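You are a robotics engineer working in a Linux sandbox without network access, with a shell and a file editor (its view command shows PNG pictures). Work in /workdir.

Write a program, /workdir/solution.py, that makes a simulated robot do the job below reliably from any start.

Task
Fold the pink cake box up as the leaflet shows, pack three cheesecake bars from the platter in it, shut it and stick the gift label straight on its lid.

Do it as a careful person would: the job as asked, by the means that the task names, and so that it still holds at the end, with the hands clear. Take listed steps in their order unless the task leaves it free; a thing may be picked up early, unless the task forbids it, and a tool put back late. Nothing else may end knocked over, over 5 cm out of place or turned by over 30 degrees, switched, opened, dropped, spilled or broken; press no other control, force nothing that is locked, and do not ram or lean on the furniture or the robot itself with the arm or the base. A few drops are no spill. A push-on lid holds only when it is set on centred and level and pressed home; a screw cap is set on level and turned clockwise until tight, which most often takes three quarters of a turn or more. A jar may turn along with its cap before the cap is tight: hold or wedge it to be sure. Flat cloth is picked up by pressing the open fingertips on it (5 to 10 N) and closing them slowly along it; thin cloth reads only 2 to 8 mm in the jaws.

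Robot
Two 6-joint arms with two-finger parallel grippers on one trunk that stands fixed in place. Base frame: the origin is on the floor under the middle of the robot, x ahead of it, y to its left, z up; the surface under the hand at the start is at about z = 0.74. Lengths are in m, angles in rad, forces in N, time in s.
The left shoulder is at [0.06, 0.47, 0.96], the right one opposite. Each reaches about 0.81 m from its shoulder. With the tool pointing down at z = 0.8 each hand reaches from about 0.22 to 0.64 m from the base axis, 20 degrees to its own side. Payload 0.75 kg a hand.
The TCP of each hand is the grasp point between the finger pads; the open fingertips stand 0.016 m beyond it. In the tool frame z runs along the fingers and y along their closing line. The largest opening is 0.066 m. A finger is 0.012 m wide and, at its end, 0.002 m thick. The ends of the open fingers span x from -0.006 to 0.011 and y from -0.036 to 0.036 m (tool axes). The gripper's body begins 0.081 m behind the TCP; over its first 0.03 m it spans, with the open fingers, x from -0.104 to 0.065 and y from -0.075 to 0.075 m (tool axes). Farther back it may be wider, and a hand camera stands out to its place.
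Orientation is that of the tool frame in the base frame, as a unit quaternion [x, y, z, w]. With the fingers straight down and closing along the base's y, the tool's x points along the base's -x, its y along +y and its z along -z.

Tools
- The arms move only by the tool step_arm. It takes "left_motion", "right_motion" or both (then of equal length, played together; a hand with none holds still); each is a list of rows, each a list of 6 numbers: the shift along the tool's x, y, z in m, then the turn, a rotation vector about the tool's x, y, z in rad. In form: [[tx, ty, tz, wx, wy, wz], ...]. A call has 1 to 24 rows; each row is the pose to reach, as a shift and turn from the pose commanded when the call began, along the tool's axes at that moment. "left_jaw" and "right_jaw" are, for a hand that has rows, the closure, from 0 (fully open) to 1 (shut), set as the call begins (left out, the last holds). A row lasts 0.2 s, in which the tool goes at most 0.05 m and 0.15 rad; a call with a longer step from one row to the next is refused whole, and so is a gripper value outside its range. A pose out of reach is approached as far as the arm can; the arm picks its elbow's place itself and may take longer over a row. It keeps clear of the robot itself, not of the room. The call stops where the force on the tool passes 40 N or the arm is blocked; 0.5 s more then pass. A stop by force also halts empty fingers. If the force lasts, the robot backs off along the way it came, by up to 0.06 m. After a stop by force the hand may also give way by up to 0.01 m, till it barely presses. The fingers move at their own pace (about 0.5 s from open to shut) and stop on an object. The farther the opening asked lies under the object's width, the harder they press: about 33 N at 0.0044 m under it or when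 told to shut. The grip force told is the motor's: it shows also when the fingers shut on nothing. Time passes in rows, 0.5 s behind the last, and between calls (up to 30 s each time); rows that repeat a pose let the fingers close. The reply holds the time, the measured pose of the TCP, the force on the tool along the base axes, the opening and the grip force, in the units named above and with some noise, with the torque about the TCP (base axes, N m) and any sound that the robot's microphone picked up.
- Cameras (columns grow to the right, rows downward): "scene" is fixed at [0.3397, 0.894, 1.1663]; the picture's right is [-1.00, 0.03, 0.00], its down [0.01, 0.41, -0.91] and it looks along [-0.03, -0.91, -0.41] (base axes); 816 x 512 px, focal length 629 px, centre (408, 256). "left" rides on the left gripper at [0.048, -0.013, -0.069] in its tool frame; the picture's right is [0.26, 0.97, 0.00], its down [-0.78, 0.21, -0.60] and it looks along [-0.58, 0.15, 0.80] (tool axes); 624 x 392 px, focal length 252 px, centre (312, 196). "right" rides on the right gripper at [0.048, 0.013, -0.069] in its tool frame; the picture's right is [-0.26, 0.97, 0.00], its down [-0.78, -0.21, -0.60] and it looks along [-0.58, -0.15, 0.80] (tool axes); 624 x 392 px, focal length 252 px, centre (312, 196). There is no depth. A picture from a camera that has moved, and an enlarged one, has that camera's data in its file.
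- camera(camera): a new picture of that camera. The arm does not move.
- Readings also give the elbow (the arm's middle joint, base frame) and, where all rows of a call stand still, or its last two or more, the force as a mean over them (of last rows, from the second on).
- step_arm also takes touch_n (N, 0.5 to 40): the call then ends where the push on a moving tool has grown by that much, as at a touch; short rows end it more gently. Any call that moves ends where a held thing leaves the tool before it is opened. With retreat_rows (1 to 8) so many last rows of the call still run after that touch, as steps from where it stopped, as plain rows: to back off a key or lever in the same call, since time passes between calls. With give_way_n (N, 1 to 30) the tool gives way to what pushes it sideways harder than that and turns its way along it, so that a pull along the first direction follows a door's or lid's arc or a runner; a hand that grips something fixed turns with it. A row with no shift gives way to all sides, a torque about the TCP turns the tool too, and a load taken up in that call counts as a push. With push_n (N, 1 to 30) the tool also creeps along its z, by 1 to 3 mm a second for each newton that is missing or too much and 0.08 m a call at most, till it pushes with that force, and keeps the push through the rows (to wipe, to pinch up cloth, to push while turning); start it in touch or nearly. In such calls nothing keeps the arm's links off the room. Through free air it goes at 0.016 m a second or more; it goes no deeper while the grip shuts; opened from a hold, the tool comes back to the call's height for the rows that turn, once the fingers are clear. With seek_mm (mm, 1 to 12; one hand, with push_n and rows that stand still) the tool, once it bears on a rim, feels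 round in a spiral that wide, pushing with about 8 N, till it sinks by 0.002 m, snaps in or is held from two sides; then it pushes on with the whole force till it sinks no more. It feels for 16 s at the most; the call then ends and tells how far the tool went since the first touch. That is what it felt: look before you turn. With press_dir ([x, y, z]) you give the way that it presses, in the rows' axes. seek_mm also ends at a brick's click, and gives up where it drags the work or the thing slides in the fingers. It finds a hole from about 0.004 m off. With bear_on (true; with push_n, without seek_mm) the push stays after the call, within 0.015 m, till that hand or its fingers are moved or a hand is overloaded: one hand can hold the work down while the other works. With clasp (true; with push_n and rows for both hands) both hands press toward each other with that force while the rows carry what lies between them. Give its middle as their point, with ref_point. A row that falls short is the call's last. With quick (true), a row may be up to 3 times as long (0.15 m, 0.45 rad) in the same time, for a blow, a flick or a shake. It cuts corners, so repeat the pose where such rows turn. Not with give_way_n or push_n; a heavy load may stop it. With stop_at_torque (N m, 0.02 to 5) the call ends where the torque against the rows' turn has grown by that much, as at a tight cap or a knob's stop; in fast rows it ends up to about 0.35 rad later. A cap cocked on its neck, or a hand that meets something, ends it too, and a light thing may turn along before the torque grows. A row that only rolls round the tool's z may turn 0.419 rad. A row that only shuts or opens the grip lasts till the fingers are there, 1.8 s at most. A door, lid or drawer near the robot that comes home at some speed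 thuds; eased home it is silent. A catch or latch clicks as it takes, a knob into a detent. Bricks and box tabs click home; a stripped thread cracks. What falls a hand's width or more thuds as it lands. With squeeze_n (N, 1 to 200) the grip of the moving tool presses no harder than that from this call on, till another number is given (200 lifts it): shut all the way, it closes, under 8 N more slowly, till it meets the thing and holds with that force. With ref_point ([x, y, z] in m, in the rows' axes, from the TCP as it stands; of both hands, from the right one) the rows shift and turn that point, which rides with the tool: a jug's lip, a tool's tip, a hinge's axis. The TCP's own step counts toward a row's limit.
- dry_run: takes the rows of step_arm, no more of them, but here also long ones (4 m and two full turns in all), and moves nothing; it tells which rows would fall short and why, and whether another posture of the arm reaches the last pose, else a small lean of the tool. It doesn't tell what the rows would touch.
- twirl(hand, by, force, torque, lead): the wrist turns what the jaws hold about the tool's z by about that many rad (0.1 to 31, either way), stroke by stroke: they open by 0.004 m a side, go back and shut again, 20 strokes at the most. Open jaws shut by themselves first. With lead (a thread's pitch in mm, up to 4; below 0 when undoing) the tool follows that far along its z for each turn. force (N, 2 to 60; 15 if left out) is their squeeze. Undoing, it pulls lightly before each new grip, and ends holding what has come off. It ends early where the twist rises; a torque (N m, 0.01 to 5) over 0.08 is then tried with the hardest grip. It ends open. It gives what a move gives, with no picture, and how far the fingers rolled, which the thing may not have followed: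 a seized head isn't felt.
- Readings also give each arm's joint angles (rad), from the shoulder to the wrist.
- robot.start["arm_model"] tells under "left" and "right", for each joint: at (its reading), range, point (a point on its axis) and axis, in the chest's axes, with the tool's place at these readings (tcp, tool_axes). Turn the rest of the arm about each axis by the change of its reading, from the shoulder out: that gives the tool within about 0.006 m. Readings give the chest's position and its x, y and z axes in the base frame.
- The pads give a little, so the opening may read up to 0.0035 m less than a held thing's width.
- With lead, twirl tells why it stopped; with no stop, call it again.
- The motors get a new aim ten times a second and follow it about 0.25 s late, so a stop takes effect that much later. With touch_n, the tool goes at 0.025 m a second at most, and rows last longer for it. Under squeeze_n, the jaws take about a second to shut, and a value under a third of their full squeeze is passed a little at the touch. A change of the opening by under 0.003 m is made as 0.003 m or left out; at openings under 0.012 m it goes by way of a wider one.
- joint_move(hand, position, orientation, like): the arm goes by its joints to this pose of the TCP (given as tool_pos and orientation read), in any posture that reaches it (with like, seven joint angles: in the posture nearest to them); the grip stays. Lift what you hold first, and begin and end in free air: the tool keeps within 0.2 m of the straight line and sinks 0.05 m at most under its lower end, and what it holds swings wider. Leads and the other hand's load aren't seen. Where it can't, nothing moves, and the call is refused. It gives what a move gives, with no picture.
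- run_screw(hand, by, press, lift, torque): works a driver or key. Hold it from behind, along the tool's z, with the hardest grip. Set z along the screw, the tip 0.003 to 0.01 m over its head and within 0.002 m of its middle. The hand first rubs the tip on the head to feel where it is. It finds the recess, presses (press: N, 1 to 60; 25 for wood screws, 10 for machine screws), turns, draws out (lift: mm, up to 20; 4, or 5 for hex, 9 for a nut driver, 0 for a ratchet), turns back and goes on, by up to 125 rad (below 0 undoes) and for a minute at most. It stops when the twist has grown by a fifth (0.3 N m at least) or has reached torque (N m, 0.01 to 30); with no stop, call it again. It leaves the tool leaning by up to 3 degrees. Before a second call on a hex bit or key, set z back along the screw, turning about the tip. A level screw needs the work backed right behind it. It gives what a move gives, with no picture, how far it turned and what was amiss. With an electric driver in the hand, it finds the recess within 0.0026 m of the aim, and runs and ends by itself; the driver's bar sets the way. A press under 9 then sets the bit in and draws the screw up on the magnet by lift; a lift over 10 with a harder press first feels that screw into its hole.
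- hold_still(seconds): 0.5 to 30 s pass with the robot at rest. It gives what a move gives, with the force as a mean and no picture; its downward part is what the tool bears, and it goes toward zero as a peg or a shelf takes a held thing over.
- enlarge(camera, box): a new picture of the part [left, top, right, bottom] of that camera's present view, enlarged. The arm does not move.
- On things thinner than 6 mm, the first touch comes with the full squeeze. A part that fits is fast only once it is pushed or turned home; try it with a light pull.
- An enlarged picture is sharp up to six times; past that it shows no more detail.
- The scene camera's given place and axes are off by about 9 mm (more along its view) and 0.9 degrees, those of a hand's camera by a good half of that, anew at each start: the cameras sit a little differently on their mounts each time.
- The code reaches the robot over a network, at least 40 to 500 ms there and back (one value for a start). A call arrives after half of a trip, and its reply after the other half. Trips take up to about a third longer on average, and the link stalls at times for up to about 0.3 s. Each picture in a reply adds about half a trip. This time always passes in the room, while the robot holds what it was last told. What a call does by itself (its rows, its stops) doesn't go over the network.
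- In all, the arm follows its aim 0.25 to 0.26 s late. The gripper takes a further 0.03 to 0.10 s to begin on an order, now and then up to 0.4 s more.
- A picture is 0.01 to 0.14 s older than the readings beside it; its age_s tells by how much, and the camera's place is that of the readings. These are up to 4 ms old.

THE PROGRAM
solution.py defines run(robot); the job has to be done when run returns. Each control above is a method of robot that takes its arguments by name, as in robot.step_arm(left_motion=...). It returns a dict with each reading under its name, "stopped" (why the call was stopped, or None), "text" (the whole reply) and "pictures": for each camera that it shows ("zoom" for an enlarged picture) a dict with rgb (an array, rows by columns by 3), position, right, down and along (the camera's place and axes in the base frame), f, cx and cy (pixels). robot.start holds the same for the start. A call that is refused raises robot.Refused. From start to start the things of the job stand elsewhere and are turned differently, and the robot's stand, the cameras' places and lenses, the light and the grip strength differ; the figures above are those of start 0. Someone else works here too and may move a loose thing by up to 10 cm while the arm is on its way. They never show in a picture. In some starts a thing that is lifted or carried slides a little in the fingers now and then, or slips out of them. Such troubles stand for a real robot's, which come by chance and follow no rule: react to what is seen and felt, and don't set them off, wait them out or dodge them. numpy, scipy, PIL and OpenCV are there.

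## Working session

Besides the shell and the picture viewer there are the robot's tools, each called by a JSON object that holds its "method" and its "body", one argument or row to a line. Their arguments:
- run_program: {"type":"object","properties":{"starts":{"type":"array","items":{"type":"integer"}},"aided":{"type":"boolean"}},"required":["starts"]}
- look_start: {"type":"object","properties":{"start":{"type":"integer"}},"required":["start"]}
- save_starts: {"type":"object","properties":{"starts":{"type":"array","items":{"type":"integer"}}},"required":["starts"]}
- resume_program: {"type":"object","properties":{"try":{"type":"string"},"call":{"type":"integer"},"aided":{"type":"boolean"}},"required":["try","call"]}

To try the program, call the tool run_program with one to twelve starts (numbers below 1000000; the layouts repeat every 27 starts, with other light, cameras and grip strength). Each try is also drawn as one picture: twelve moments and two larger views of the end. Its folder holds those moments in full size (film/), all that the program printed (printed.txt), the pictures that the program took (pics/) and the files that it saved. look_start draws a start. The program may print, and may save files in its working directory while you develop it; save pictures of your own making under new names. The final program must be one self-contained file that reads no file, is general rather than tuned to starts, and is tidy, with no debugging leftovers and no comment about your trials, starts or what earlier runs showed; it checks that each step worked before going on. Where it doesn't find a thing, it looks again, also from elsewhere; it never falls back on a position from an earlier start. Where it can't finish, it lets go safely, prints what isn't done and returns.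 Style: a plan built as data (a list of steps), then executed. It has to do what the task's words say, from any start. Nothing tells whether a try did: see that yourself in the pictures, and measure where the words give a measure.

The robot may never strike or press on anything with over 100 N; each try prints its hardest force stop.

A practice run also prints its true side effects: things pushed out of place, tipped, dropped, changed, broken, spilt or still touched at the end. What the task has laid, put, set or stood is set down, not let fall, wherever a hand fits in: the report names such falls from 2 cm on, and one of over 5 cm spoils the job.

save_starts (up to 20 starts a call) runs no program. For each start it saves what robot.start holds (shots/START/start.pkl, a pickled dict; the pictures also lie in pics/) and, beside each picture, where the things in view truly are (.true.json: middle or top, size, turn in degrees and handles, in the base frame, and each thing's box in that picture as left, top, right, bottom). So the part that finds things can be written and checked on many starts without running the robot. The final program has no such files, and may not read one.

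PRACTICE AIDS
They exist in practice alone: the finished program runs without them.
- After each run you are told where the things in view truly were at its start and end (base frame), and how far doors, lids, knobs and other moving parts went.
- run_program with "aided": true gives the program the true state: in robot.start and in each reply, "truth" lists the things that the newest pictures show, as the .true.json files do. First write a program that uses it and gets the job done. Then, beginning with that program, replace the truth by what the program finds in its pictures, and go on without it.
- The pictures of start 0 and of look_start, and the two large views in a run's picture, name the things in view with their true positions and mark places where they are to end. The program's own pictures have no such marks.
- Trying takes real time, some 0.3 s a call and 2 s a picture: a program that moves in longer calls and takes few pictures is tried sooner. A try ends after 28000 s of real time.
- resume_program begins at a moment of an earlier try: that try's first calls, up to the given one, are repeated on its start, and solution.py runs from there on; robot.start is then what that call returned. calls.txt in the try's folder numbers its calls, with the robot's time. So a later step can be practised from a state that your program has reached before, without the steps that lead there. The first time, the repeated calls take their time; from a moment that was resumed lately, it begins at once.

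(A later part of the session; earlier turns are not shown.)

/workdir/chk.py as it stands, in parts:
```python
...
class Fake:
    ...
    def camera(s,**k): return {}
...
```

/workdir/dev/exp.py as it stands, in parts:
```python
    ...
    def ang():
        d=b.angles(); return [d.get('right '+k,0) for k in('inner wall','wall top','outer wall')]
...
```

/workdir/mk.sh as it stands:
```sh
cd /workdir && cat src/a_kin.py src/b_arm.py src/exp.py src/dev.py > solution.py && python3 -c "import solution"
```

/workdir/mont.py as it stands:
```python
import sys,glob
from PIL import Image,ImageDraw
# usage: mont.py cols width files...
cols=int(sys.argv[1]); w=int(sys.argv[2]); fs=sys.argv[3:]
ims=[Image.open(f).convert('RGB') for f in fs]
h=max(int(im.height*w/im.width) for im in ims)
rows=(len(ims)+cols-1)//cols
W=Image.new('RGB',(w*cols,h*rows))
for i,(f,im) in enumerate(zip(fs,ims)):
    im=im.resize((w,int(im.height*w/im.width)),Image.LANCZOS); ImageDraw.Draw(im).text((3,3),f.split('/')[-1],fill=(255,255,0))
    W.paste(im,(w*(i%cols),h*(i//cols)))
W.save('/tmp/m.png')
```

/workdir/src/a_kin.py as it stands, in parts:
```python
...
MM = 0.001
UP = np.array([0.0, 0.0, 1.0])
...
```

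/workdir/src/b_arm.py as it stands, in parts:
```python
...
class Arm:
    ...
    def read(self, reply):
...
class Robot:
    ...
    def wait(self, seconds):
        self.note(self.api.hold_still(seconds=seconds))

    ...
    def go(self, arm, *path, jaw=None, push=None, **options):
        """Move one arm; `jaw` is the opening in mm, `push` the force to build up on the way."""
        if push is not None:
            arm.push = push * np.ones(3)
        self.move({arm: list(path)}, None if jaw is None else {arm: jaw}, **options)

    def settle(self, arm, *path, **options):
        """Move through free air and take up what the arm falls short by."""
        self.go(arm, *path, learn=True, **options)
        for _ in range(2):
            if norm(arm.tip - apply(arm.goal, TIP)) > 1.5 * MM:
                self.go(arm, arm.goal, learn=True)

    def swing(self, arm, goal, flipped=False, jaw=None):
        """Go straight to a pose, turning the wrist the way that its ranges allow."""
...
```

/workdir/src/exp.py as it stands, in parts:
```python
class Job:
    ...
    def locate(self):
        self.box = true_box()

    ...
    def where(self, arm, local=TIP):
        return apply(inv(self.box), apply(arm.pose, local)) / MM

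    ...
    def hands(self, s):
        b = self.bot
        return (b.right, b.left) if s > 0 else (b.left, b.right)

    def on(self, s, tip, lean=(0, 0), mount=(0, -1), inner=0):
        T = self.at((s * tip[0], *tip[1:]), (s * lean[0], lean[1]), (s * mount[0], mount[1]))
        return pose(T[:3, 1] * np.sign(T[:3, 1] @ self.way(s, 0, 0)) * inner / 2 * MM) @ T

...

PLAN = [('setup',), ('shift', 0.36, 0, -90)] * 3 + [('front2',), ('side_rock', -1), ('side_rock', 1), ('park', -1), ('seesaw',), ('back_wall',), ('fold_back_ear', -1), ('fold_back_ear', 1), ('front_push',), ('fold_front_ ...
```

{"method": "resume_program", "body": {
  "try": "runs/038_start5",
  "call": 191,
  "aided": true
}}

```text
start 5: the program ran to its end; ended at 590 s after 162 calls; force stops 0; side effects: cakebox is still touched; cakebox left inner is still touched; picture: runs/039_start5/film.png
truly, at the start (base frame, m): pink cake box middle [0.286, 0.003, 0.741], turned -90.0 degrees; cheesecake bar middle [0.465, 0.371, 0.758], turned 20.0 degrees; pink cake box inside top [0.29, 0.003, 0.743], turned -90.0 degrees; cheesecake bar middle [0.493, 0.299, 0.758], turned 25.0 degrees; cheesecake bar middle [0.436, 0.444, 0.758], turned 24.0 degrees; gift label middle [0.562, -0.331, 0.815], turned -124.0 degrees; platter middle [0.465, 0.371, 0.743], turned 22.0 degrees; pink cake box right outer wall middle [0.287, -0.122, 0.741], turned to -0.0 degrees (shut 90.0, open 0.0); pink cake box right wall top middle [0.287, -0.157, 0.741], turned to 0.0 degrees (shut 90.0, open 0.0); pink cake box right front ear middle [0.2, -0.112, 0.741], turned to -0.0 degrees (shut 90.0, open 0.0); pink cake box front wall middle [0.199, 0.003, 0.741], turned to -0.0 degrees (shut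 90.0, open 0.0); pink cake box right back ear middle [0.373, -0.111, 0.741], turned to 0.0 degrees (shut 90.0, open 0.0); pink cake box back wall middle [0.374, 0.004, 0.741], turned to -0.0 degrees (shut 90.0, open 0.0); pink cake box right inner wall middle [0.287, -0.191, 0.741], turned to 0.0 degrees (shut 90.0, open 0.0); pink cake box right lid wing middle [0.462, -0.101, 0.741], turned to 0.0 degrees (shut 90.0, open 0.0); pink cake box left outer wall middle [0.286, 0.128, 0.741], turned to -0.0 degrees (shut 90.0, open 0.0)
truly, at the end (base frame, m): pink cake box middle [0.375, 0.003, 0.741], turned -92.0 degrees; cheesecake bar middle [0.465, 0.371, 0.758], turned 20.0 degrees; pink cake box inside top [0.379, 0.003, 0.743], turned -92.0 degrees; cheesecake bar middle [0.493, 0.299, 0.758], turned 25.0 degrees; cheesecake bar middle [0.436, 0.444, 0.758], turned 24.0 degrees; gift label middle [0.562, -0.331, 0.815], turned -124.0 degrees; pink cake box left inner wall middle [0.377, 0.079, 0.782], turned to 119.9 degrees (shut 90.0, open 0.0); pink cake box left outer wall middle [0.377, 0.096, 0.773], turned to 89.9 degrees (shut 90.0, open 0.0); pink cake box left front ear middle [0.34, 0.094, 0.776], turned to 89.5 degrees (shut 90.0, open 0.0); pink cake box left wall top middle [0.377, 0.094, 0.807], turned to 36.1 degrees (shut 90.0, open 0.0); pink cake box left back ear middle [0.415, 0.092, 0.776], turned to 89.5 degrees (shut 90.0, open 0.0); pink cake box right front ear middle [0.332, -0.098, 0.775], turned to 62.4 degrees (shut 90.0, open 0.0); pink cake box front wall middle [0.312, 0.004, 0.772], turned to 78.9 degrees (shut 90.0, open 0.0); pink cake box right back ear middle [0.41, -0.092, 0.776], turned to 81.7 degrees (shut 90.0,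 open 0.0); pink cake box right outer wall middle [0.372, -0.122, 0.742], turned to 0.3 degrees (shut 90.0, open 0.0); pink cake box back wall middle [0.437, 0.001, 0.773], turned to 79.5 degrees (shut 90.0, open 0.0)
truly, parts that move: pink cake box right outer wall turns from 90 (shut) to 0 (open) degrees: -0 at the start, -7.8 to 0.6 on the way, 0.3 at the end; pink cake box right wall top turns from 90 (shut) to 0 (open) degrees: 0 at the start, -0.7 to 1.5 on the way, 1.1 at the end; pink cake box right front ear turns from 90 (shut) to 0 (open) degrees: -0 at the start, -6.7 to 132 on the way, 62.4 at the end; pink cake box front wall turns from 90 (shut) to 0 (open) degrees: -0 at the start, -0 to 139.6 on the way, 78.9 at the end; pink cake box right back ear turns from 90 (shut) to 0 (open) degrees: 0 at the start, -10.1 to 139.5 on the way, 81.7 at the end; pink cake box back wall turns from 90 (shut) to 0 (open) degrees: -0 at the start, -0 to 146.8 on the way, 79.5 at the end; pink cake box right inner wall turns from 90 (shut) to 0 (open) degrees: 0 at the start, 0 to 22.3 on the way, 22.1 at the end; pink cake box right lid wing turns from 90 (shut) to 0 (open) degrees: 0 at the start, -0.6 to 0.1 on the way, -0.5 at the end
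W=85 FW=89 LBE=77 LFE=80 LIW=21 RBE=82 RIW=22 | 372 1 742 -93 0
0.0019
   113 -39 36 F -3 -2 2 BW=85 FW=90 LBE=77 LFE=80 LIW=21 RBE=82 RFE=39 RIW=22 | 372 1 742 -93 0
   93 -28 36 F -3 -5 3 BW=85 FW=90 LBE=77 LFE=80 LIW=21 RBE=82 RFE=84 RIW=22 | 372 1 742 -93 0
   70 -33 37 F -2 -6 6 BW=84 FW=87 LBE=77 LFE=80 LIW=21 RBE=82 RFE=132 RIW=22 | 374 2 742 -92 0
   70 -33 37 F -2 -6 6 BW=84 FW=86 LBE=77 LFE=80 LIW=21 RBE=82 RFE=132 RIW=22 | 375 3 742 -92 0
   95 -26 109 F 0 0 -1 FW=82 LBE=77 LFE=80 LIW=21 RBE=82 RFE=77 | 375 3 742 -92 0
== call 299 t=518 next 17:lift_side | FW=82 LBE=77 LFE=80 LIW=21 RBE=82 RFE=77 | ([0.375, 0.003, 0.742], -92.0, 0)
  hold [ 46.  -24.6   5.4] [-1.96003432 -3.32369134 23.7089596 ]
   -188 -7 33 F -2 6 2 BW=84 FW=81 LBE=77 LFE=80 LIW=37 LWT=4 RBE=82 RFE=62 | 375 2 741 -92 0
   -155 -5 42 F -1 4 2 BW=84 FW=81 LBE=77 LFE=80 LIW=70 LWT=10 RBE=82 RFE=62 | 375 2 741 -92 0
   -162 -5 41 F 2 -2 0 BW=84 FW=81 LBE=77 LFE=80 LIW=78 LOW=2 RBE=82 RFE=62 | 375 2 741 -92 0
0.0018
   -137 -5 76 F -1 2 0 BW=84 FW=81 LBE=77 LFE=80 LIW=68 LOW=34 RBE=82 RFE=62 | 375 2 741 -92 0
   -113 -5 97 F -2 4 0 BW=81 FW=80 LBE=82 LFE=82 LIW=47 LOW=60 RBE=82 RFE=62 | 375 2 741 -92 0
   -83 -4 106 F -2 4 3 BW=80 FW=79 LBE=89 LFE=88 LIW=25 LOW=86 RBE=82 RFE=62 | 375 2 741 -92 0
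   -109 -10 138 F 0 -1 0 BW=80 FW=79 LFE=80 LIW=41 RBE=82 RFE=62 | 375 2 741 -92 0
== call 332 t=570 next 18:roll | BW=80 FW=79 LFE=80 LIW=41 RBE=82 RFE=62 | ([0.375, 0.002, 0.741], -92.0, 0)
   -140 -8 88 F -1 1 1 BW=80 FW=79 LBE=81 LFE=80 LIW=48 LWT=2 RBE=82 RFE=62 | 375 2 741 -92 0
   -125 -6 92 F -2 3 1 BW=79 FW=78 LBE=82 LFE=82 LIW=51 LWT=3 RBE=82 RFE=62 | 375 2 741 -92 0
   -113 -7 92 F -1 4 1 BW=79 FW=77 LBE=86 LFE=85 LIW=56 LWT=4 RBE=82 RFE=62 | 375 2 741 -92 0
   -80 -6 69 F -1 3 2 BW=79 FW=77 LBE=90 LFE=90 LIW=85 LOW=90 LWT=12 RBE=82 RFE=62 | 375 2 741 -92 0
   -76 -7 49 F -1 0 2 BW=79 FW=77 LBE=90 LFE=90 LIW=109 LWT=11 RBE=82 RFE=62 | 375 2 741 -92 0
   -76 -9 33 F 0 -1 3 BW=79 FW=77 LBE=90 LFE=90 LIW=129 LWT=11 RBE=82 RFE=62 | 375 2 741 -92 0
   -78 -9 30 F -3 -1 7 BW=79 FW=78 LBE=90 LFE=90 LIW=125 LOW=90 LWT=27 RBE=82 RFE=62 | 375 3 741 -92 0
   -84 -9 29 F 0 -2 6 BW=79 FW=78 LBE=90 LFE=90 LIW=124 LOW=90 LWT=42 RBE=82 RFE=62 | 375 3 741 -92 0
0.0166
   -83 -9 30 F 0 -1 1 BW=80 FW=79 LBE=90 LFE=90 LIW=120 LOW=90 LWT=36 RBE=82 RFE=62 | 375 3 741 -92 0
== call 353 t=590 next 19:end | BW=80 FW=79 LBE=90 LFE=90 LIW=120 LOW=90 LWT=36 RBE=82 RFE=62 | ([0.375, 0.003, 0.741], -92.0, 0)
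```

```bash
cd /workdir; head -24 runs/039_start5/printed.txt | cut -c1-150; python3 mont.py 3 520 $(ls runs/039_start5/pics/*left.png | tail -9)
```

```text
resume /workdir/ck/317.90_0.3471_0.3443.pkl /workdir/ck/317.90_0.3472_0.3445.pkl
  hold [-134.9  -23.     3.9] [ 1.2877484   0.70632037 22.56267809]
   106 59 36 F -1 -2 2 LBE=77 LIW=21 RBE=-8 RIW=22 | 374 1 742 -93 0
0.0018
   77 42 36 F -1 -3 2 BW=89 LBE=77 L=-11 RBE=140 RIW=22 | 372 0 742 -93 0
   110 -15 127 F 0 3 0 LBE=77 LIW=21 RBE=82 | 372 0 742 -93 0
   221 -83 170 F 0 1 -1 FW=37 LBE=77 LIW=21 RIW=22 | 372 0 742 -93 0
== call 232 t=391 next 14:front_push | FW=37 LBE=77 LIW=21 RIW=22 | ([0.372, 0.0, 0.742], -93.0, 0)
  hold [138.4  -2.5   4.1] [-2.41363494 -2.63782311 23.55460383]
   37 -126 20 F -1 0 0 BW=85 FW=37 LBE=77 RBE=82 RIW=22 | 372 1 741 -93 0
   44 -24 36 F -6 4 4 BW=85 FW=140 LBE=77 LFE=-7 RBE=82 RFE=-7 RIW=22 | 373 1 741 -94 0
   34 -86 108 F -1 0 -1 BW=85 FW=82 LBE=77 RBE=82 RIW=22 | 373 1 741 -94 0
== call 250 t=436 next 15:fold_front_ear | BW=85 FW=82 LBE=77 RBE=82 RIW=22 | ([0.373, 0.001, 0.741], -94.0, 0)
   -122 -57 35 F 0 0 5 FW=89 LBE=77 LIW=21 RBE=82 RIW=22 | 373 1 741 -93 0
0.0018
   -114 -35 35 F 0 1 -1 FW=89 LBE=77 LFE=40 LIW=21 RBE=82 RIW=22 | 373 1 742 -93 0
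   -91 -23 37 F 0 0 -1 FW=89 LBE=77 LFE=84 LIW=21 RBE=82 RIW=22 | 373 1 742 -93 0
   -64 -35 37 F 1 -1 0 BW=85 FW=88 LBE=77 LFE=136 RBE=82 RIW=22 | 372 1 742 -93 0
   -64 -35 37 F 1 0 0 BW=85 FW=88 LBE=77 LFE=136 RBE=82 RIW=22 | 372 1 742 -93 0
   -96 -27 108 F 0 0 0 FW=82 LBE=77 LFE=80 LIW=21 RBE=82 RIW=22 | 372 1 741 -93 0
== call 269 t=466 next 16:fold_front_ear | FW=82 LBE=77 LFE=80 LIW=21 RBE=82 RIW=22 | ([0.372, 0.001, 0.741], -93.0, 0)
  hold [-138.5  -23.7    3.9] [ 1.2257164  -1.13378087 19.40920299]
   119 -57 36 F 1 0 5 BW=85 FW=89 LBE=77 LFE=80 LIW=21 RBE=82 RIW=22 | 372 1 742 -93 0
0.0019
```

View /tmp/m.png

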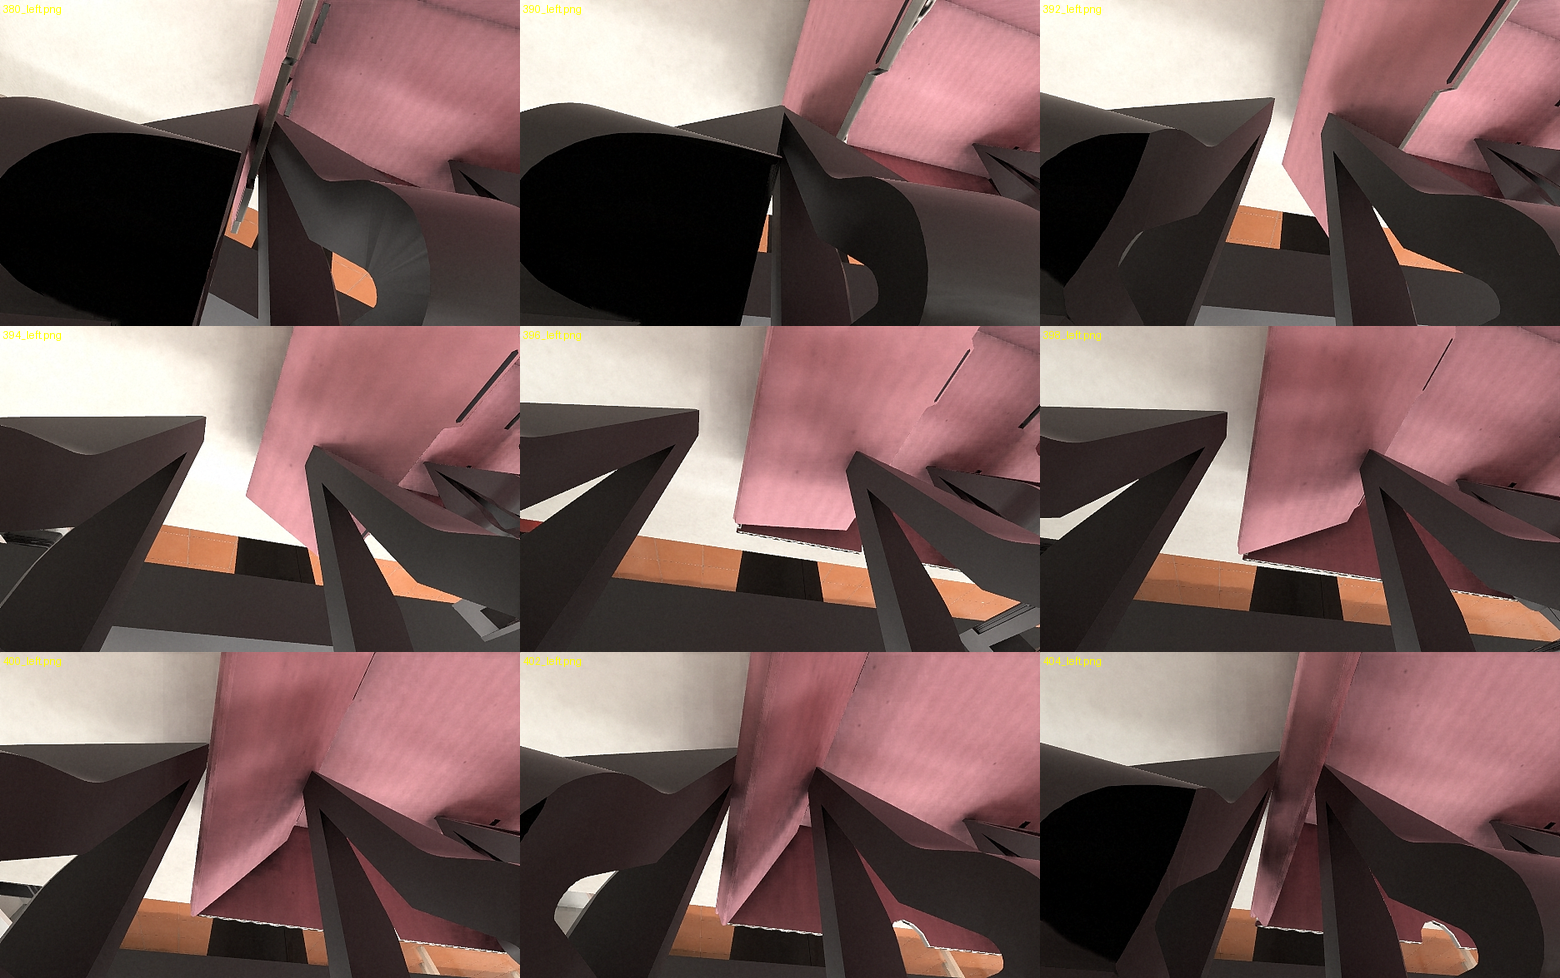

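```bash
cd /workdir; python3 - <<'E'
s=open('src/exp.py').read()
s=s.replace("\nPLAN = ","""
    def press(self, s):
        b = self.bot; arm, other = self.hands(s)
        P = lambda x, z, w=0: self.on(s, (x, -5, z), inner=w)
        def see(): self.bot.api.camera(camera=arm.name); print('  ', *self.where(arm).round().astype(int), 'F', *arm.force.round().astype(int), ang('left outer wall', 'left wall top', 'left inner wall', 'front wall', 'back wall'), arm.width)
        b.go(arm, *[P(89, 24)] * 5, jaw=0); see()
        b.wait(5); see()
        b.go(arm, *[P(89, 20)] * 3, push=-20 * UP); see()
        b.wait(4); see()
        b.go(arm, *[P(89, 12)] * 3, jaw=24, push=0); see()
        b.go(arm, *[P(89, 12)] * 5, jaw=0); see()
        b.wait(4); see()
        b.go(arm, *[P(89, 10)] * 3, push=-20 * UP); see()
        b.wait(4); see()
        b.go(arm, *[P(89, 12)] * 3, jaw=24, push=0); see()

PLAN = """).replace("('roll', -1)]","('roll', -1), ('press', -1)]")
open('src/exp.py','w').write(s)
E
sh mk.sh
```

```text
(no output)
```

{"method": "resume_program", "body": {
  "try": "runs/039_start5",
  "call": 353,
  "aided": true
}}

```text
start 5: the program ran to its end; ended at 622 s after 21 calls; force stops 0; side effects: cakebox is still touched; cakebox left inner is still touched; cakebox right front ear is still touched; picture: runs/040_start5/film.png
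truly, at the start (base frame, m): pink cake box middle [0.286, 0.003, 0.741], turned -90.0 degrees; cheesecake bar middle [0.465, 0.371, 0.758], turned 20.0 degrees; pink cake box inside top [0.29, 0.003, 0.743], turned -90.0 degrees; cheesecake bar middle [0.493, 0.299, 0.758], turned 25.0 degrees; cheesecake bar middle [0.436, 0.444, 0.758], turned 24.0 degrees; gift label middle [0.562, -0.331, 0.815], turned -124.0 degrees; platter middle [0.465, 0.371, 0.743], turned 22.0 degrees; pink cake box right outer wall middle [0.287, -0.122, 0.741], turned to -0.0 degrees (shut 90.0, open 0.0); pink cake box right wall top middle [0.287, -0.157, 0.741], turned to 0.0 degrees (shut 90.0, open 0.0); pink cake box right front ear middle [0.2, -0.112, 0.741], turned to -0.0 degrees (shut 90.0, open 0.0); pink cake box front wall middle [0.199, 0.003, 0.741], turned to -0.0 degrees (shut 90.0, open 0.0); pink cake box right back ear middle [0.373, -0.111, 0.741], turned to 0.0 degrees (shut 90.0, open 0.0); pink cake box back wall middle [0.374, 0.004, 0.741], turned to -0.0 degrees (shut 90.0, open 0.0); pink cake box right inner wall middle [0.287, -0.191, 0.741], turned to 0.0 degrees (shut 90.0, open 0.0); pink cake box right lid wing middle [0.462, -0.101, 0.741], turned to 0.0 degrees (shut 90.0, open 0.0); pink cake box left outer wall middle [0.286, 0.128, 0.741], turned to -0.0 degrees (shut 90.0, open 0.0)
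truly, at the end (base frame, m): pink cake box middle [0.376, 0.003, 0.741], turned -92.0 degrees; cheesecake bar middle [0.465, 0.371, 0.758], turned 20.0 degrees; pink cake box inside top [0.38, 0.003, 0.743], turned -92.0 degrees; cheesecake bar middle [0.493, 0.299, 0.758], turned 25.0 degrees; cheesecake bar middle [0.436, 0.444, 0.758], turned 24.0 degrees; gift label middle [0.562, -0.331, 0.815], turned -124.0 degrees; pink cake box left outer wall middle [0.379, 0.096, 0.773], turned to 90.2 degrees (shut 90.0, open 0.0); pink cake box left inner wall middle [0.379, 0.088, 0.777], turned to 118.4 degrees (shut 90.0, open 0.0); pink cake box left front ear middle [0.343, 0.094, 0.775], turned to 89.8 degrees (shut 90.0, open 0.0); pink cake box left wall top middle [0.379, 0.093, 0.806], turned to 56.7 degrees (shut 90.0, open 0.0); pink cake box left back ear middle [0.415, 0.092, 0.775], turned to 89.8 degrees (shut 90.0, open 0.0); pink cake box right front ear middle [0.333, -0.098, 0.775], turned to 60.4 degrees (shut 90.0, open 0.0); pink cake box front wall middle [0.315, 0.005, 0.772], turned to 81.4 degrees (shut 90.0, open 0.0); pink cake box right back ear middle [0.409, -0.092, 0.775], turned to 81.7 degrees (shut 90.0, open 0.0); pink cake box right outer wall middle [0.372, -0.122, 0.742], turned to 0.3 degrees (shut 90.0, open 0.0); pink cake box back wall middle [0.437, 0.001, 0.773], turned to 81.5 degrees (shut 90.0, open 0.0)
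truly, parts that move: pink cake box right outer wall turns from 90 (shut) to 0 (open) degrees: -0 at the start, -0.1 to 0.4 on the way, 0.3 at the end; pink cake box right wall top turns from 90 (shut) to 0 (open) degrees: 0 at the start, 0 to 1.4 on the way, 1.2 at the end; pink cake box right front ear turns from 90 (shut) to 0 (open) degrees: -0 at the start, -6.7 to 132 on the way, 60.4 at the end; pink cake box front wall turns from 90 (shut) to 0 (open) degrees: -0 at the start, -0 to 139.6 on the way, 81.4 at the end; pink cake box right back ear turns from 90 (shut) to 0 (open) degrees: 0 at the start, -10.1 to 139.5 on the way, 81.7 at the end; pink cake box back wall turns from 90 (shut) to 0 (open) degrees: -0 at the start, -0 to 89.5 on the way, 81.5 at the end; pink cake box right inner wall turns from 90 (shut) to 0 (open) degrees: 0 at the start, 0 to 22.2 on the way, 22.1 at the end; pink cake box right lid wing turns from 90 (shut) to 0 (open) degrees: 0 at the start, -0.6 to 0 on the way, -0.5 at the end
resume /workdir/ck/589.70_0.3645_0.3519.pkl /workdir/ck/589.70_0.3647_0.3521.pkl
   -87 -9 29 F -6 4 7 [90.5, 50.9, 124.1, 79.4, 79.8] 0.0108
   -88 -8 29 F -5 5 7 [90.4, 57.4, 122.0, 80.7, 80.9] 0.0079
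   -88 -8 29 F -8 8 34 [90.4, 58.7, 120.8, 80.9, 81.0] 0.0079
   -88 -7 29 F -8 8 35 [90.4, 60.1, 119.5, 81.2, 81.2] 0.0079
   -93 -12 4 F -5 4 4 [90.3, 55.6, 119.5, 81.3, 81.3] 0.0236
   -88 -10 5 F -1 0 0 [90.4, 57.9, 121.6, 81.3, 81.4] 0.0081
   -88 -10 5 F 0 0 0 [90.4, 58.5, 121.0, 81.3, 81.4] 0.0081
   -88 -10 5 F -2 1 22 [90.4, 59.1, 120.4, 81.4, 81.5] 0.0081
   -88 -9 5 F -1 0 20 [90.4, 60.1, 119.5, 81.4, 81.5] 0.0081
   -92 -7 6 F 0 -1 -2 [90.2, 57.0, 118.4, 81.4, 81.5] 0.0241
== call 374 t=622 next 20:end | BW=82 FW=81 LBE=90 LFE=90 LIW=118 LOW=90 LWT=57 RBE=82 RFE=60 | ([0.376, 0.003, 0.741], -92.0, 0)
```

```bash
cd /workdir; python3 - <<'E'
s=open('src/exp.py').read()
s=s.replace("\nPLAN = ","""
    def ridge(self, s):
        b = self.bot; arm, other = self.hands(s); self.locate()
        P = lambda x, z, w=0: self.on(s, (x, -5, z), inner=w)
        def see(cam=arm.name): self.bot.api.camera(camera=cam); print('  ', *self.where(arm).round(1), 'F', *arm.force.round().astype(int), ang('left outer wall', 'left wall top', 'left inner wall', 'front wall', 'back wall'), arm.width)
        b.go(arm, P(89, 100)); see()
        Q = lambda z: self.on(s, (89, -22, z), (0, -5), (1, 0))
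        b.swing(arm, Q(100), jaw=20); b.settle(arm, Q(76)); see()
        b.go(arm, Q(68)); b.go(arm, *[arm.goal] * 2, push=-10 * UP); see()
        b.go(arm, *[arm.goal] * 2, push=-20 * UP); see()
        b.go(arm, *[arm.goal] * 2, push=-30 * UP); see()
        b.wait(5); see()
        b.go(arm, Q(100), push=0); see()
        b.swing(arm, P(89, 100), jaw=30); b.settle(arm, P(89, 76)); b.go(arm, P(89, 15))
        b.go(arm, *[P(89, 15)] * 5, jaw=0); see()
        b.wait(3); see()
        b.go(arm, *[P(89, 15)] * 3, jaw=30); see()

PLAN = """).replace("('press', -1)]","('press', -1), ('ridge', -1)]")
open('src/exp.py','w').write(s)
E
sh mk.sh
```

```text
(no output)
```

{"method": "resume_program", "body": {
  "try": "runs/040_start5",
  "call": 374,
  "aided": true
}}

```text
start 5: the program crashed; ended at 662 s after 23 calls; force stops 1, the hardest at 50 N; side effects: cakebox is still touched; cakebox left inner is still touched; picture: runs/041_start5/film.png
truly, at the start (base frame, m): pink cake box middle [0.286, 0.003, 0.741], turned -90.0 degrees; cheesecake bar middle [0.465, 0.371, 0.758], turned 20.0 degrees; pink cake box inside top [0.29, 0.003, 0.743], turned -90.0 degrees; cheesecake bar middle [0.493, 0.299, 0.758], turned 25.0 degrees; cheesecake bar middle [0.436, 0.444, 0.758], turned 24.0 degrees; gift label middle [0.562, -0.331, 0.815], turned -124.0 degrees; platter middle [0.465, 0.371, 0.743], turned 22.0 degrees; pink cake box right outer wall middle [0.287, -0.122, 0.741], turned to -0.0 degrees (shut 90.0, open 0.0); pink cake box right wall top middle [0.287, -0.157, 0.741], turned to 0.0 degrees (shut 90.0, open 0.0); pink cake box right front ear middle [0.2, -0.112, 0.741], turned to -0.0 degrees (shut 90.0, open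 0.0); pink cake box front wall middle [0.199, 0.003, 0.741], turned to -0.0 degrees (shut 90.0, open 0.0); pink cake box right back ear middle [0.373, -0.111, 0.741], turned to 0.0 degrees (shut 90.0, open 0.0); pink cake box back wall middle [0.374, 0.004, 0.741], turned to -0.0 degrees (shut 90.0, open 0.0); pink cake box right inner wall middle [0.287, -0.191, 0.741], turned to 0.0 degrees (shut 90.0, open 0.0); pink cake box right lid wing middle [0.462, -0.101, 0.741], turned to 0.0 degrees (shut 90.0, open 0.0); pink cake box left outer wall middle [0.286, 0.128, 0.741], turned to -0.0 degrees (shut 90.0, open 0.0)
truly, at the end (base frame, m): pink cake box middle [0.376, 0.003, 0.741], turned -92.0 degrees; cheesecake bar middle [0.465, 0.371, 0.758], turned 20.0 degrees; cheesecake bar middle [0.493, 0.299, 0.758], turned 25.0 degrees; cheesecake bar middle [0.436, 0.444, 0.758], turned 24.0 degrees; gift label middle [0.562, -0.331, 0.815], turned -124.0 degrees; pink cake box left inner wall middle [0.379, 0.101, 0.804], turned to 76.1 degrees (shut 90.0, open 0.0); pink cake box right front ear middle [0.333, -0.098, 0.774], turned to 59.4 degrees (shut 90.0, open 0.0); pink cake box left front ear middle [0.343, 0.09, 0.775], turned to 99.7 degrees (shut 90.0, open 0.0); pink cake box left outer wall middle [0.38, 0.115, 0.767], turned to 54.7 degrees (shut 90.0, open 0.0); pink cake box front wall middle [0.315, 0.005, 0.772], turned to 82.4 degrees (shut 90.0, open 0.0); pink cake box left back ear middle [0.413, 0.093, 0.774], turned to 88.5 degrees (shut 90.0, open 0.0); pink cake box right back ear middle [0.408, -0.091, 0.774], turned to 81.7 degrees (shut 90.0, open 0.0); pink cake box right outer wall middle [0.372, -0.122, 0.742], turned to 0.2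 degrees (shut 90.0, open 0.0); pink cake box left lid wing middle [0.448, 0.106, 0.859], turned to 0.2 degrees (shut 90.0, open 0.0); pink cake box back wall middle [0.436, 0.001, 0.773], turned to 84.4 degrees (shut 90.0, open 0.0); pink cake box right wall top middle [0.371, -0.157, 0.742], turned to 1.0 degrees (shut 90.0, open 0.0)
truly, parts that move: pink cake box right outer wall turns from 90 (shut) to 0 (open) degrees: -0 at the start, -0 to 0.3 on the way, 0.2 at the end; pink cake box right wall top turns from 90 (shut) to 0 (open) degrees: 0 at the start, 0 to 1 on the way, 1 at the end; pink cake box right front ear turns from 90 (shut) to 0 (open) degrees: -0 at the start, -0 to 62.4 on the way, 59.4 at the end; pink cake box front wall turns from 90 (shut) to 0 (open) degrees: -0 at the start, -0 to 82.9 on the way, 82.4 at the end; pink cake box right back ear turns from 90 (shut) to 0 (open) degrees: 0 at the start, 0 to 81.7 on the way, 81.7 at the end; pink cake box back wall turns from 90 (shut) to 0 (open) degrees: -0 at the start, -0 to 84.4 on the way, 84.4 at the end; pink cake box right inner wall turns from 90 (shut) to 0 (open) degrees: 0 at the start, 0 to 0 on the way, 0 at the end; pink cake box right lid wing turns from 90 (shut) to 0 (open) degrees: 0 at the start, 0 to 0 on the way, 0 at the end
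resume /workdir/ck/621.90_0.3676_0.3524.pkl /workdir/ck/621.90_0.3676_0.3528.pkl
   -90.1 -5.5 96.8 F -1 0 0 [None, 32.8, 72.1, 81.4, 81.5] 0.0241
   -89.6 -21.7 75.0 F 0 0 1 [48.9, None, 79.8, 81.3, 81.5] 0.0201
   -84.4 -22.0 71.3 F 0 -2 16 [None, 35.2, 81.9, 81.0, 81.3] 0.0196
   -83.9 -22.0 71.1 F 0 -4 22 [None, 33.7, 83.5, 81.1, 81.4] 0.0196
   -83.8 -22.2 70.6 F 1 -3 31 [None, 31.9, 85.5, 81.4, 81.7] 0.0193
   -84.0 -22.4 69.8 F 4 -4 30 [None, 31.6, 86.6, 82.9, 83.2] 0.0192
   -88.6 -22.3 97.8 F 1 0 -2 [47.2, None, 72.1, 82.0, 84.1] 0.0201
   TEXT 397 step_arm ['stops so far: 1, the hardest at 50 N', 'stopped in row 3 (left hand): the force on the tool passed its limit at 50 N (the readings are from after the stop); the commanded pose is now the measured one']
Traceback (most recent call last):
  File "solution.py", line 574, in run
    getattr(job, name)(*args)
    ~~~~~~~~~~~~~~~~~~^^^^^^^
  File "solution.py", line 514, in ridge
    b.swing(arm, P(89, 100), jaw=30); b.settle(arm, P(89, 76)); b.go(arm, P(89, 15))
                                                                ~~~~^^^^^^^^^^^^^^^^
  File "solution.py", line 258, in go
    self.move({arm: list(path)}, None if jaw is None else {arm: jaw}, **options)
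    ~~~~~~~~~^^^^^^^^^^^^^^^^^^^^^^^^^^^^^^^^^^^^^^^^^^^^^^^^^^^^^^^^^^^^^^^^^^^
  File "solution.py", line 246, in move
    raise Trouble(f'a move fell short: {reply["stopped"] or "out of reach"}')
<run_path>.Trouble: a move fell short: stopped in row 3 (left hand): the force on the tool passed its limit at 50 N (the readings are from after the stop); the commanded pose is now the measured one
```

```bash
cd /workdir; python3 - <<'E'
s=open('src/exp.py').read()
a=s.index("    def ridge("); b=s.index("\nPLAN = ")
s=s[:a]+"""    def ridge(self, s):
        b = self.bot; arm, other = self.hands(s); self.locate()
        P = lambda x, z, w=0, ly=0: self.on(s, (x, -5, z), (0, ly), inner=w)
        def see(cam=arm.name): self.bot.api.camera(camera=cam); print('  ', *self.where(arm).round().astype(int), 'F', *arm.force.round().astype(int), *ang('left outer wall', 'left wall top', 'left inner wall', 'front wall'), round(arm.width / MM, 1))
        b.go(arm, P(89, 100)); b.wait(3); see()
        b.go(arm, P(105, 95)); b.go(arm, P(105, 85), jaw=0)
        for p, w in (([(85, 72)], 44), ([(65, 60)], 54), ([(56, 48)], 58), ([(58, 38)], 50), ([(64, 28)], 42), ([(72, 22)], 27)):
            b.go(arm, *[P(*x, w) for x in p], jaw=w, step=0.01); see()
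        b.go(arm, *[P(90, 22)] * 5, jaw=0); b.wait(3); see()
        b.go(arm, *[P(89, 22)] * 3, jaw=11); see()
        for ly in (-10, -18, -25):
            b.go(arm, P(89, 20, 0, ly))
            b.go(arm, P(89, 12, 0, ly), P(89, 6, 0, ly), step=0.004); see()
        b.go(arm, *[arm.goal] * 3, push=-15 * UP); b.wait(3); see()
"""+s[b:]
open('src/exp.py','w').write(s)
E
sh mk.sh
```

```text
(no output)
```

{"method": "resume_program", "body": {
  "try": "runs/040_start5",
  "call": 374,
  "aided": true
}}

```text
start 5: the program crashed; ended at 636 s after 14 calls; force stops 1, the hardest at 45 N; side effects: cakebox is still touched; cakebox left side is still touched; cakebox left roll is still touched; cakebox left inner is still touched; cakebox right front ear is still touched; picture: runs/042_start5/film.png
truly, at the start (base frame, m): pink cake box middle [0.286, 0.003, 0.741], turned -90.0 degrees; cheesecake bar middle [0.465, 0.371, 0.758], turned 20.0 degrees; pink cake box inside top [0.29, 0.003, 0.743], turned -90.0 degrees; cheesecake bar middle [0.493, 0.299, 0.758], turned 25.0 degrees; cheesecake bar middle [0.436, 0.444, 0.758], turned 24.0 degrees; gift label middle [0.562, -0.331, 0.815], turned -124.0 degrees; platter middle [0.465, 0.371, 0.743], turned 22.0 degrees; pink cake box right outer wall middle [0.287, -0.122, 0.741], turned to -0.0 degrees (shut 90.0, open 0.0); pink cake box right wall top middle [0.287, -0.157, 0.741], turned to 0.0 degrees (shut 90.0, open 0.0); pink cake box right front ear middle [0.2, -0.112, 0.741], turned to -0.0 degrees (shut 90.0, open 0.0); pink cake box front wall middle [0.199, 0.003, 0.741], turned to -0.0 degrees (shut 90.0, open 0.0); pink cake box right back ear middle [0.373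, -0.111, 0.741], turned to 0.0 degrees (shut 90.0, open 0.0); pink cake box back wall middle [0.374, 0.004, 0.741], turned to -0.0 degrees (shut 90.0, open 0.0); pink cake box right inner wall middle [0.287, -0.191, 0.741], turned to 0.0 degrees (shut 90.0, open 0.0); pink cake box right lid wing middle [0.462, -0.101, 0.741], turned to 0.0 degrees (shut 90.0, open 0.0); pink cake box left outer wall middle [0.286, 0.128, 0.741], turned to -0.0 degrees (shut 90.0, open 0.0)
truly, at the end (base frame, m): pink cake box middle [0.376, 0.003, 0.741], turned -92.0 degrees; cheesecake bar middle [0.465, 0.371, 0.758], turned 20.0 degrees; pink cake box inside top [0.38, 0.003, 0.743], turned -92.0 degrees; cheesecake bar middle [0.493, 0.299, 0.758], turned 25.0 degrees; cheesecake bar middle [0.436, 0.444, 0.758], turned 24.0 degrees; gift label middle [0.562, -0.331, 0.815], turned -124.0 degrees; pink cake box left inner wall middle [0.379, 0.074, 0.803], turned to 102.0 degrees (shut 90.0, open 0.0); pink cake box left wall top middle [0.38, 0.105, 0.807], turned to 10.5 degrees (shut 90.0, open 0.0); pink cake box left back ear middle [0.413, 0.092, 0.773], turned to 88.4 degrees (shut 90.0, open 0.0); pink cake box right front ear middle [0.328, -0.108, 0.771], turned to 26.2 degrees (shut 90.0, open 0.0); pink cake box front wall middle [0.32, 0.005, 0.773], turned to 91.6 degrees (shut 90.0, open 0.0); pink cake box right back ear middle [0.407, -0.092, 0.773], turned to 81.7 degrees (shut 90.0, open 0.0); pink cake box right outer wall middle [0.372, -0.122, 0.742], turned to 0.2 degrees (shut 90.0, open 0.0); pink cake box left lid wing middle [0.445, 0.106, 0.859], turned to 0.2 degrees (shut 90.0, open 0.0); pink cake box back wall middle [0.435, 0.001, 0.773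], turned to 86.0 degrees (shut 90.0, open 0.0); pink cake box right wall top middle [0.37, -0.157, 0.742], turned to 1.0 degrees (shut 90.0, open 0.0)
truly, parts that move: pink cake box right outer wall turns from 90 (shut) to 0 (open) degrees: -0 at the start, -0 to 0.3 on the way, 0.2 at the end; pink cake box right wall top turns from 90 (shut) to 0 (open) degrees: 0 at the start, 0 to 1 on the way, 1 at the end; pink cake box right front ear turns from 90 (shut) to 0 (open) degrees: -0 at the start, -0 to 60.7 on the way, 26.2 at the end; pink cake box front wall turns from 90 (shut) to 0 (open) degrees: -0 at the start, -0 to 92.1 on the way, 91.6 at the end; pink cake box right back ear turns from 90 (shut) to 0 (open) degrees: 0 at the start, 0 to 81.7 on the way, 81.7 at the end; pink cake box back wall turns from 90 (shut) to 0 (open) degrees: -0 at the start, -0 to 90.8 on the way, 86 at the end; pink cake box right inner wall turns from 90 (shut) to 0 (open) degrees: 0 at the start, 0 to 0 on the way, 0 at the end; pink cake box right lid wing turns from 90 (shut) to 0 (open) degrees: 0 at the start, 0 to 0 on the way, 0 at the end
resume /workdir/ck/621.90_0.3676_0.3524.pkl /workdir/ck/621.90_0.3676_0.3528.pkl
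   -90 -5 98 F 0 -1 -1 None 32.8 72.1 81.4 24.1
   -106 -5 71 F 0 0 0 None 35.4 81.2 81.2 43.9
   -90 -5 67 F -4 2 7 None 35.5 79.6 83.3 54.0
   -79 -5 60 F -6 5 16 None 34.0 80.1 92.0 56.9
   -77 -5 60 F -10 10 25 None 14.5 98.7 92.1 52.0
   TEXT 388 step_arm ['stops so far: 1, the hardest at 45 N', 'stopped in row 2 (left hand): the force on the tool passed its limit at 45 N (the readings are from after the stop); the commanded pose is now the measured one']
Traceback (most recent call last):
  File "solution.py", line 572, in run
    getattr(job, name)(*args)
    ~~~~~~~~~~~~~~~~~~^^^^^^^
  File "solution.py", line 509, in ridge
    b.go(arm, *[P(*x, w) for x in p], jaw=w, step=0.01); see()
    ~~~~^^^^^^^^^^^^^^^^^^^^^^^^^^^^^^^^^^^^^^^^^^^^^^^
  File "solution.py", line 258, in go
    self.move({arm: list(path)}, None if jaw is None else {arm: jaw}, **options)
    ~~~~~~~~~^^^^^^^^^^^^^^^^^^^^^^^^^^^^^^^^^^^^^^^^^^^^^^^^^^^^^^^^^^^^^^^^^^^
  File "solution.py", line 246, in move
    raise Trouble(f'a move fell short: {reply["stopped"] or "out of reach"}')
<run_path>.Trouble: a move fell short: stopped in row 2 (left hand): the force on the tool passed its limit at 45 N (the readings are from after the stop); the commanded pose is now the measured one
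```

```bash
cd /workdir; python3 - <<'E'
s=open('src/exp.py').read()
a=s.index("    def ridge("); b=s.index("\nPLAN = ")
s=s[:a]+"""    def ridge(self, s):
        b = self.bot; arm, other = self.hands(s); self.locate()
        P = lambda x, z, y=-5, ly=0: self.on(s, (x, y, z), (0, ly))
        def see(cam=arm.name): self.bot.api.camera(camera=cam); print('  ', *self.where(arm).round().astype(int), 'F', *arm.force.round().astype(int), *ang('left outer wall', 'left wall top', 'left inner wall', 'front wall'), round(arm.width / MM, 1))
        b.go(arm, *[P(89, 14)] * 3, jaw=15); b.go(arm, P(89, 26)); see()
        b.go(arm, P(89, 26, 18, -27), step=0.01); see()
        for z in (20, 14, 9, 5):
            b.go(arm, P(89, z, 18, -27), step=0.004); see()
            if arm.force[2] > 10: break
        b.go(arm, *[arm.goal] * 4, jaw=0, squeeze_n=6); see()
        for f in (8, 16, 22):
            b.go(arm, *[arm.goal] * 3, push=-f * UP); b.wait(3); see()
"""+s[b:]
open('src/exp.py','w').write(s)
E
sh mk.sh
```

```text
(no output)
```

{"method": "resume_program", "body": {
  "try": "runs/040_start5",
  "call": 374,
  "aided": true
}}

```text
start 5: the program ran to its end; ended at 650 s after 25 calls; force stops 0; side effects: cakebox is still touched; cakebox left side is still touched; cakebox left inner is still touched; cakebox right front ear is still touched; picture: runs/043_start5/film.png
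truly, at the start (base frame, m): pink cake box middle [0.286, 0.003, 0.741], turned -90.0 degrees; cheesecake bar middle [0.465, 0.371, 0.758], turned 20.0 degrees; pink cake box inside top [0.29, 0.003, 0.743], turned -90.0 degrees; cheesecake bar middle [0.493, 0.299, 0.758], turned 25.0 degrees; cheesecake bar middle [0.436, 0.444, 0.758], turned 24.0 degrees; gift label middle [0.562, -0.331, 0.815], turned -124.0 degrees; platter middle [0.465, 0.371, 0.743], turned 22.0 degrees; pink cake box right outer wall middle [0.287, -0.122, 0.741], turned to -0.0 degrees (shut 90.0, open 0.0); pink cake box right wall top middle [0.287, -0.157, 0.741], turned to 0.0 degrees (shut 90.0, open 0.0); pink cake box right front ear middle [0.2, -0.112, 0.741], turned to -0.0 degrees (shut 90.0, open 0.0); pink cake box front wall middle [0.199, 0.003, 0.741], turned to -0.0 degrees (shut 90.0, open 0.0); pink cake box right back ear middle [0.373, -0.111, 0.741], turned to 0.0 degrees (shut 90.0, open 0.0); pink cake box back wall middle [0.374, 0.004, 0.741], turned to -0.0 degrees (shut 90.0, open 0.0); pink cake box right inner wall middle [0.287, -0.191, 0.741], turned to 0.0 degrees (shut 90.0, open 0.0); pink cake box right lid wing middle [0.462, -0.101, 0.741], turned to 0.0 degrees (shut 90.0, open 0.0); pink cake box left outer wall middle [0.286, 0.128, 0.741], turned to -0.0 degrees (shut 90.0, open 0.0)
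truly, at the end (base frame, m): pink cake box middle [0.376, 0.003, 0.741], turned -92.0 degrees; cheesecake bar middle [0.465, 0.371, 0.758], turned 20.0 degrees; pink cake box inside top [0.38, 0.003, 0.743], turned -92.0 degrees; cheesecake bar middle [0.493, 0.299, 0.758], turned 25.0 degrees; cheesecake bar middle [0.436, 0.444, 0.758], turned 24.0 degrees; gift label middle [0.562, -0.331, 0.815], turned -124.0 degrees; pink cake box left outer wall middle [0.38, 0.096, 0.773], turned to 90.3 degrees (shut 90.0, open 0.0); pink cake box left inner wall middle [0.38, 0.088, 0.777], turned to 119.8 degrees (shut 90.0, open 0.0); pink cake box left back ear middle [0.416, 0.091, 0.775], turned to 89.9 degrees (shut 90.0, open 0.0); pink cake box left front ear middle [0.344, 0.094, 0.775], turned to 89.9 degrees (shut 90.0, open 0.0); pink cake box left wall top middle [0.38, 0.093, 0.806], turned to 55.4 degrees (shut 90.0, open 0.0); pink cake box right front ear middle [0.333, -0.098, 0.775], turned to 60.3 degrees (shut 90.0, open 0.0); pink cake box front wall middle [0.315, 0.005, 0.772], turned to 81.4 degrees (shut 90.0, open 0.0); pink cake box right back ear middle [0.409, -0.092, 0.775], turned to 81.7 degrees (shut 90.0, open 0.0); pink cake box right outer wall middle [0.372, -0.122, 0.742], turned to 0.2 degrees (shut 90.0, open 0.0); pink cake box back wall middle [0.438, 0.0, 0.773], turned to 81.6 degrees (shut 90.0, open 0.0)
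truly, parts that move: pink cake box right outer wall turns from 90 (shut) to 0 (open) degrees: -0 at the start, -0 to 0.3 on the way, 0.2 at the end; pink cake box right wall top turns from 90 (shut) to 0 (open) degrees: 0 at the start, 0 to 0 on the way, 0 at the end; pink cake box right front ear turns from 90 (shut) to 0 (open) degrees: -0 at the start, -0 to 60.4 on the way, 60.3 at the end; pink cake box front wall turns from 90 (shut) to 0 (open) degrees: -0 at the start, -0 to 81.5 on the way, 81.4 at the end; pink cake box right back ear turns from 90 (shut) to 0 (open) degrees: 0 at the start, 0 to 81.7 on the way, 81.7 at the end; pink cake box back wall turns from 90 (shut) to 0 (open) degrees: -0 at the start, -0 to 81.6 on the way, 81.6 at the end; pink cake box right inner wall turns from 90 (shut) to 0 (open) degrees: 0 at the start, 0 to 0 on the way, 0 at the end; pink cake box right lid wing turns from 90 (shut) to 0 (open) degrees: 0 at the start, 0 to 0 on the way, 0 at the end
resume /workdir/ck/621.90_0.3676_0.3524.pkl /workdir/ck/621.90_0.3676_0.3528.pkl
   -89 -6 21 F 0 -3 -4 90.4 54.7 120.8 81.5 15.6
   -85 14 25 F 1 -3 -3 90.3 51.1 121.0 81.4 15.4
   -85 14 20 F -1 -1 1 90.3 52.6 120.0 81.4 15.4
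   -86 14 13 F -2 1 1 90.4 54.0 120.7 81.4 15.4
   -86 14 9 F -2 -1 2 90.4 54.4 120.3 81.4 15.4
   -85 15 7 F -2 1 4 90.3 54.0 119.6 81.4 15.1
   -85 15 7 F -3 2 5 90.4 54.9 120.2 81.4 13.5
   -85 15 7 F -4 3 15 90.3 55.4 119.8 81.4 13.5
   -85 16 7 F -3 3 22 90.3 55.4 119.8 81.4 13.3
   -85 16 7 F -4 3 30 90.3 55.4 119.8 81.4 13.3
== call 399 t=650 next 21:end | BW=82 FW=81 LBE=90 LFE=90 LIW=120 LOW=90 LWT=55 RBE=82 RFE=60 | ([0.376, 0.003, 0.741], -92.0, 0)
```

```bash
cd /workdir; ls runs/043_start5/pics/ | head -30 | tr '\n' ' '; ls runs/043_start5/film; python3 mont.py 2 800 $(ls runs/040_start5/pics/*left.png | tail -1) $(ls runs/043_start5/pics/*left.png | tail -1)
```

```text
441_left.json 441_left.png 443_left.json 443_left.png 445_left.json 445_left.png 447_left.json 447_left.png 449_left.json 449_left.png 451_left.json 451_left.png 453_left.json 453_left.png 456_left.json 456_left.png 459_left.json 459_left.png 462_left.json 462_left.png 00_621s.png
01_621s.png
02_621s.png
03_621s.png
04_621s.png
05_621s.png
06_650s.png
07_650s.png
08_650s.png
09_650s.png
10_650s.png
11_650s.png
```

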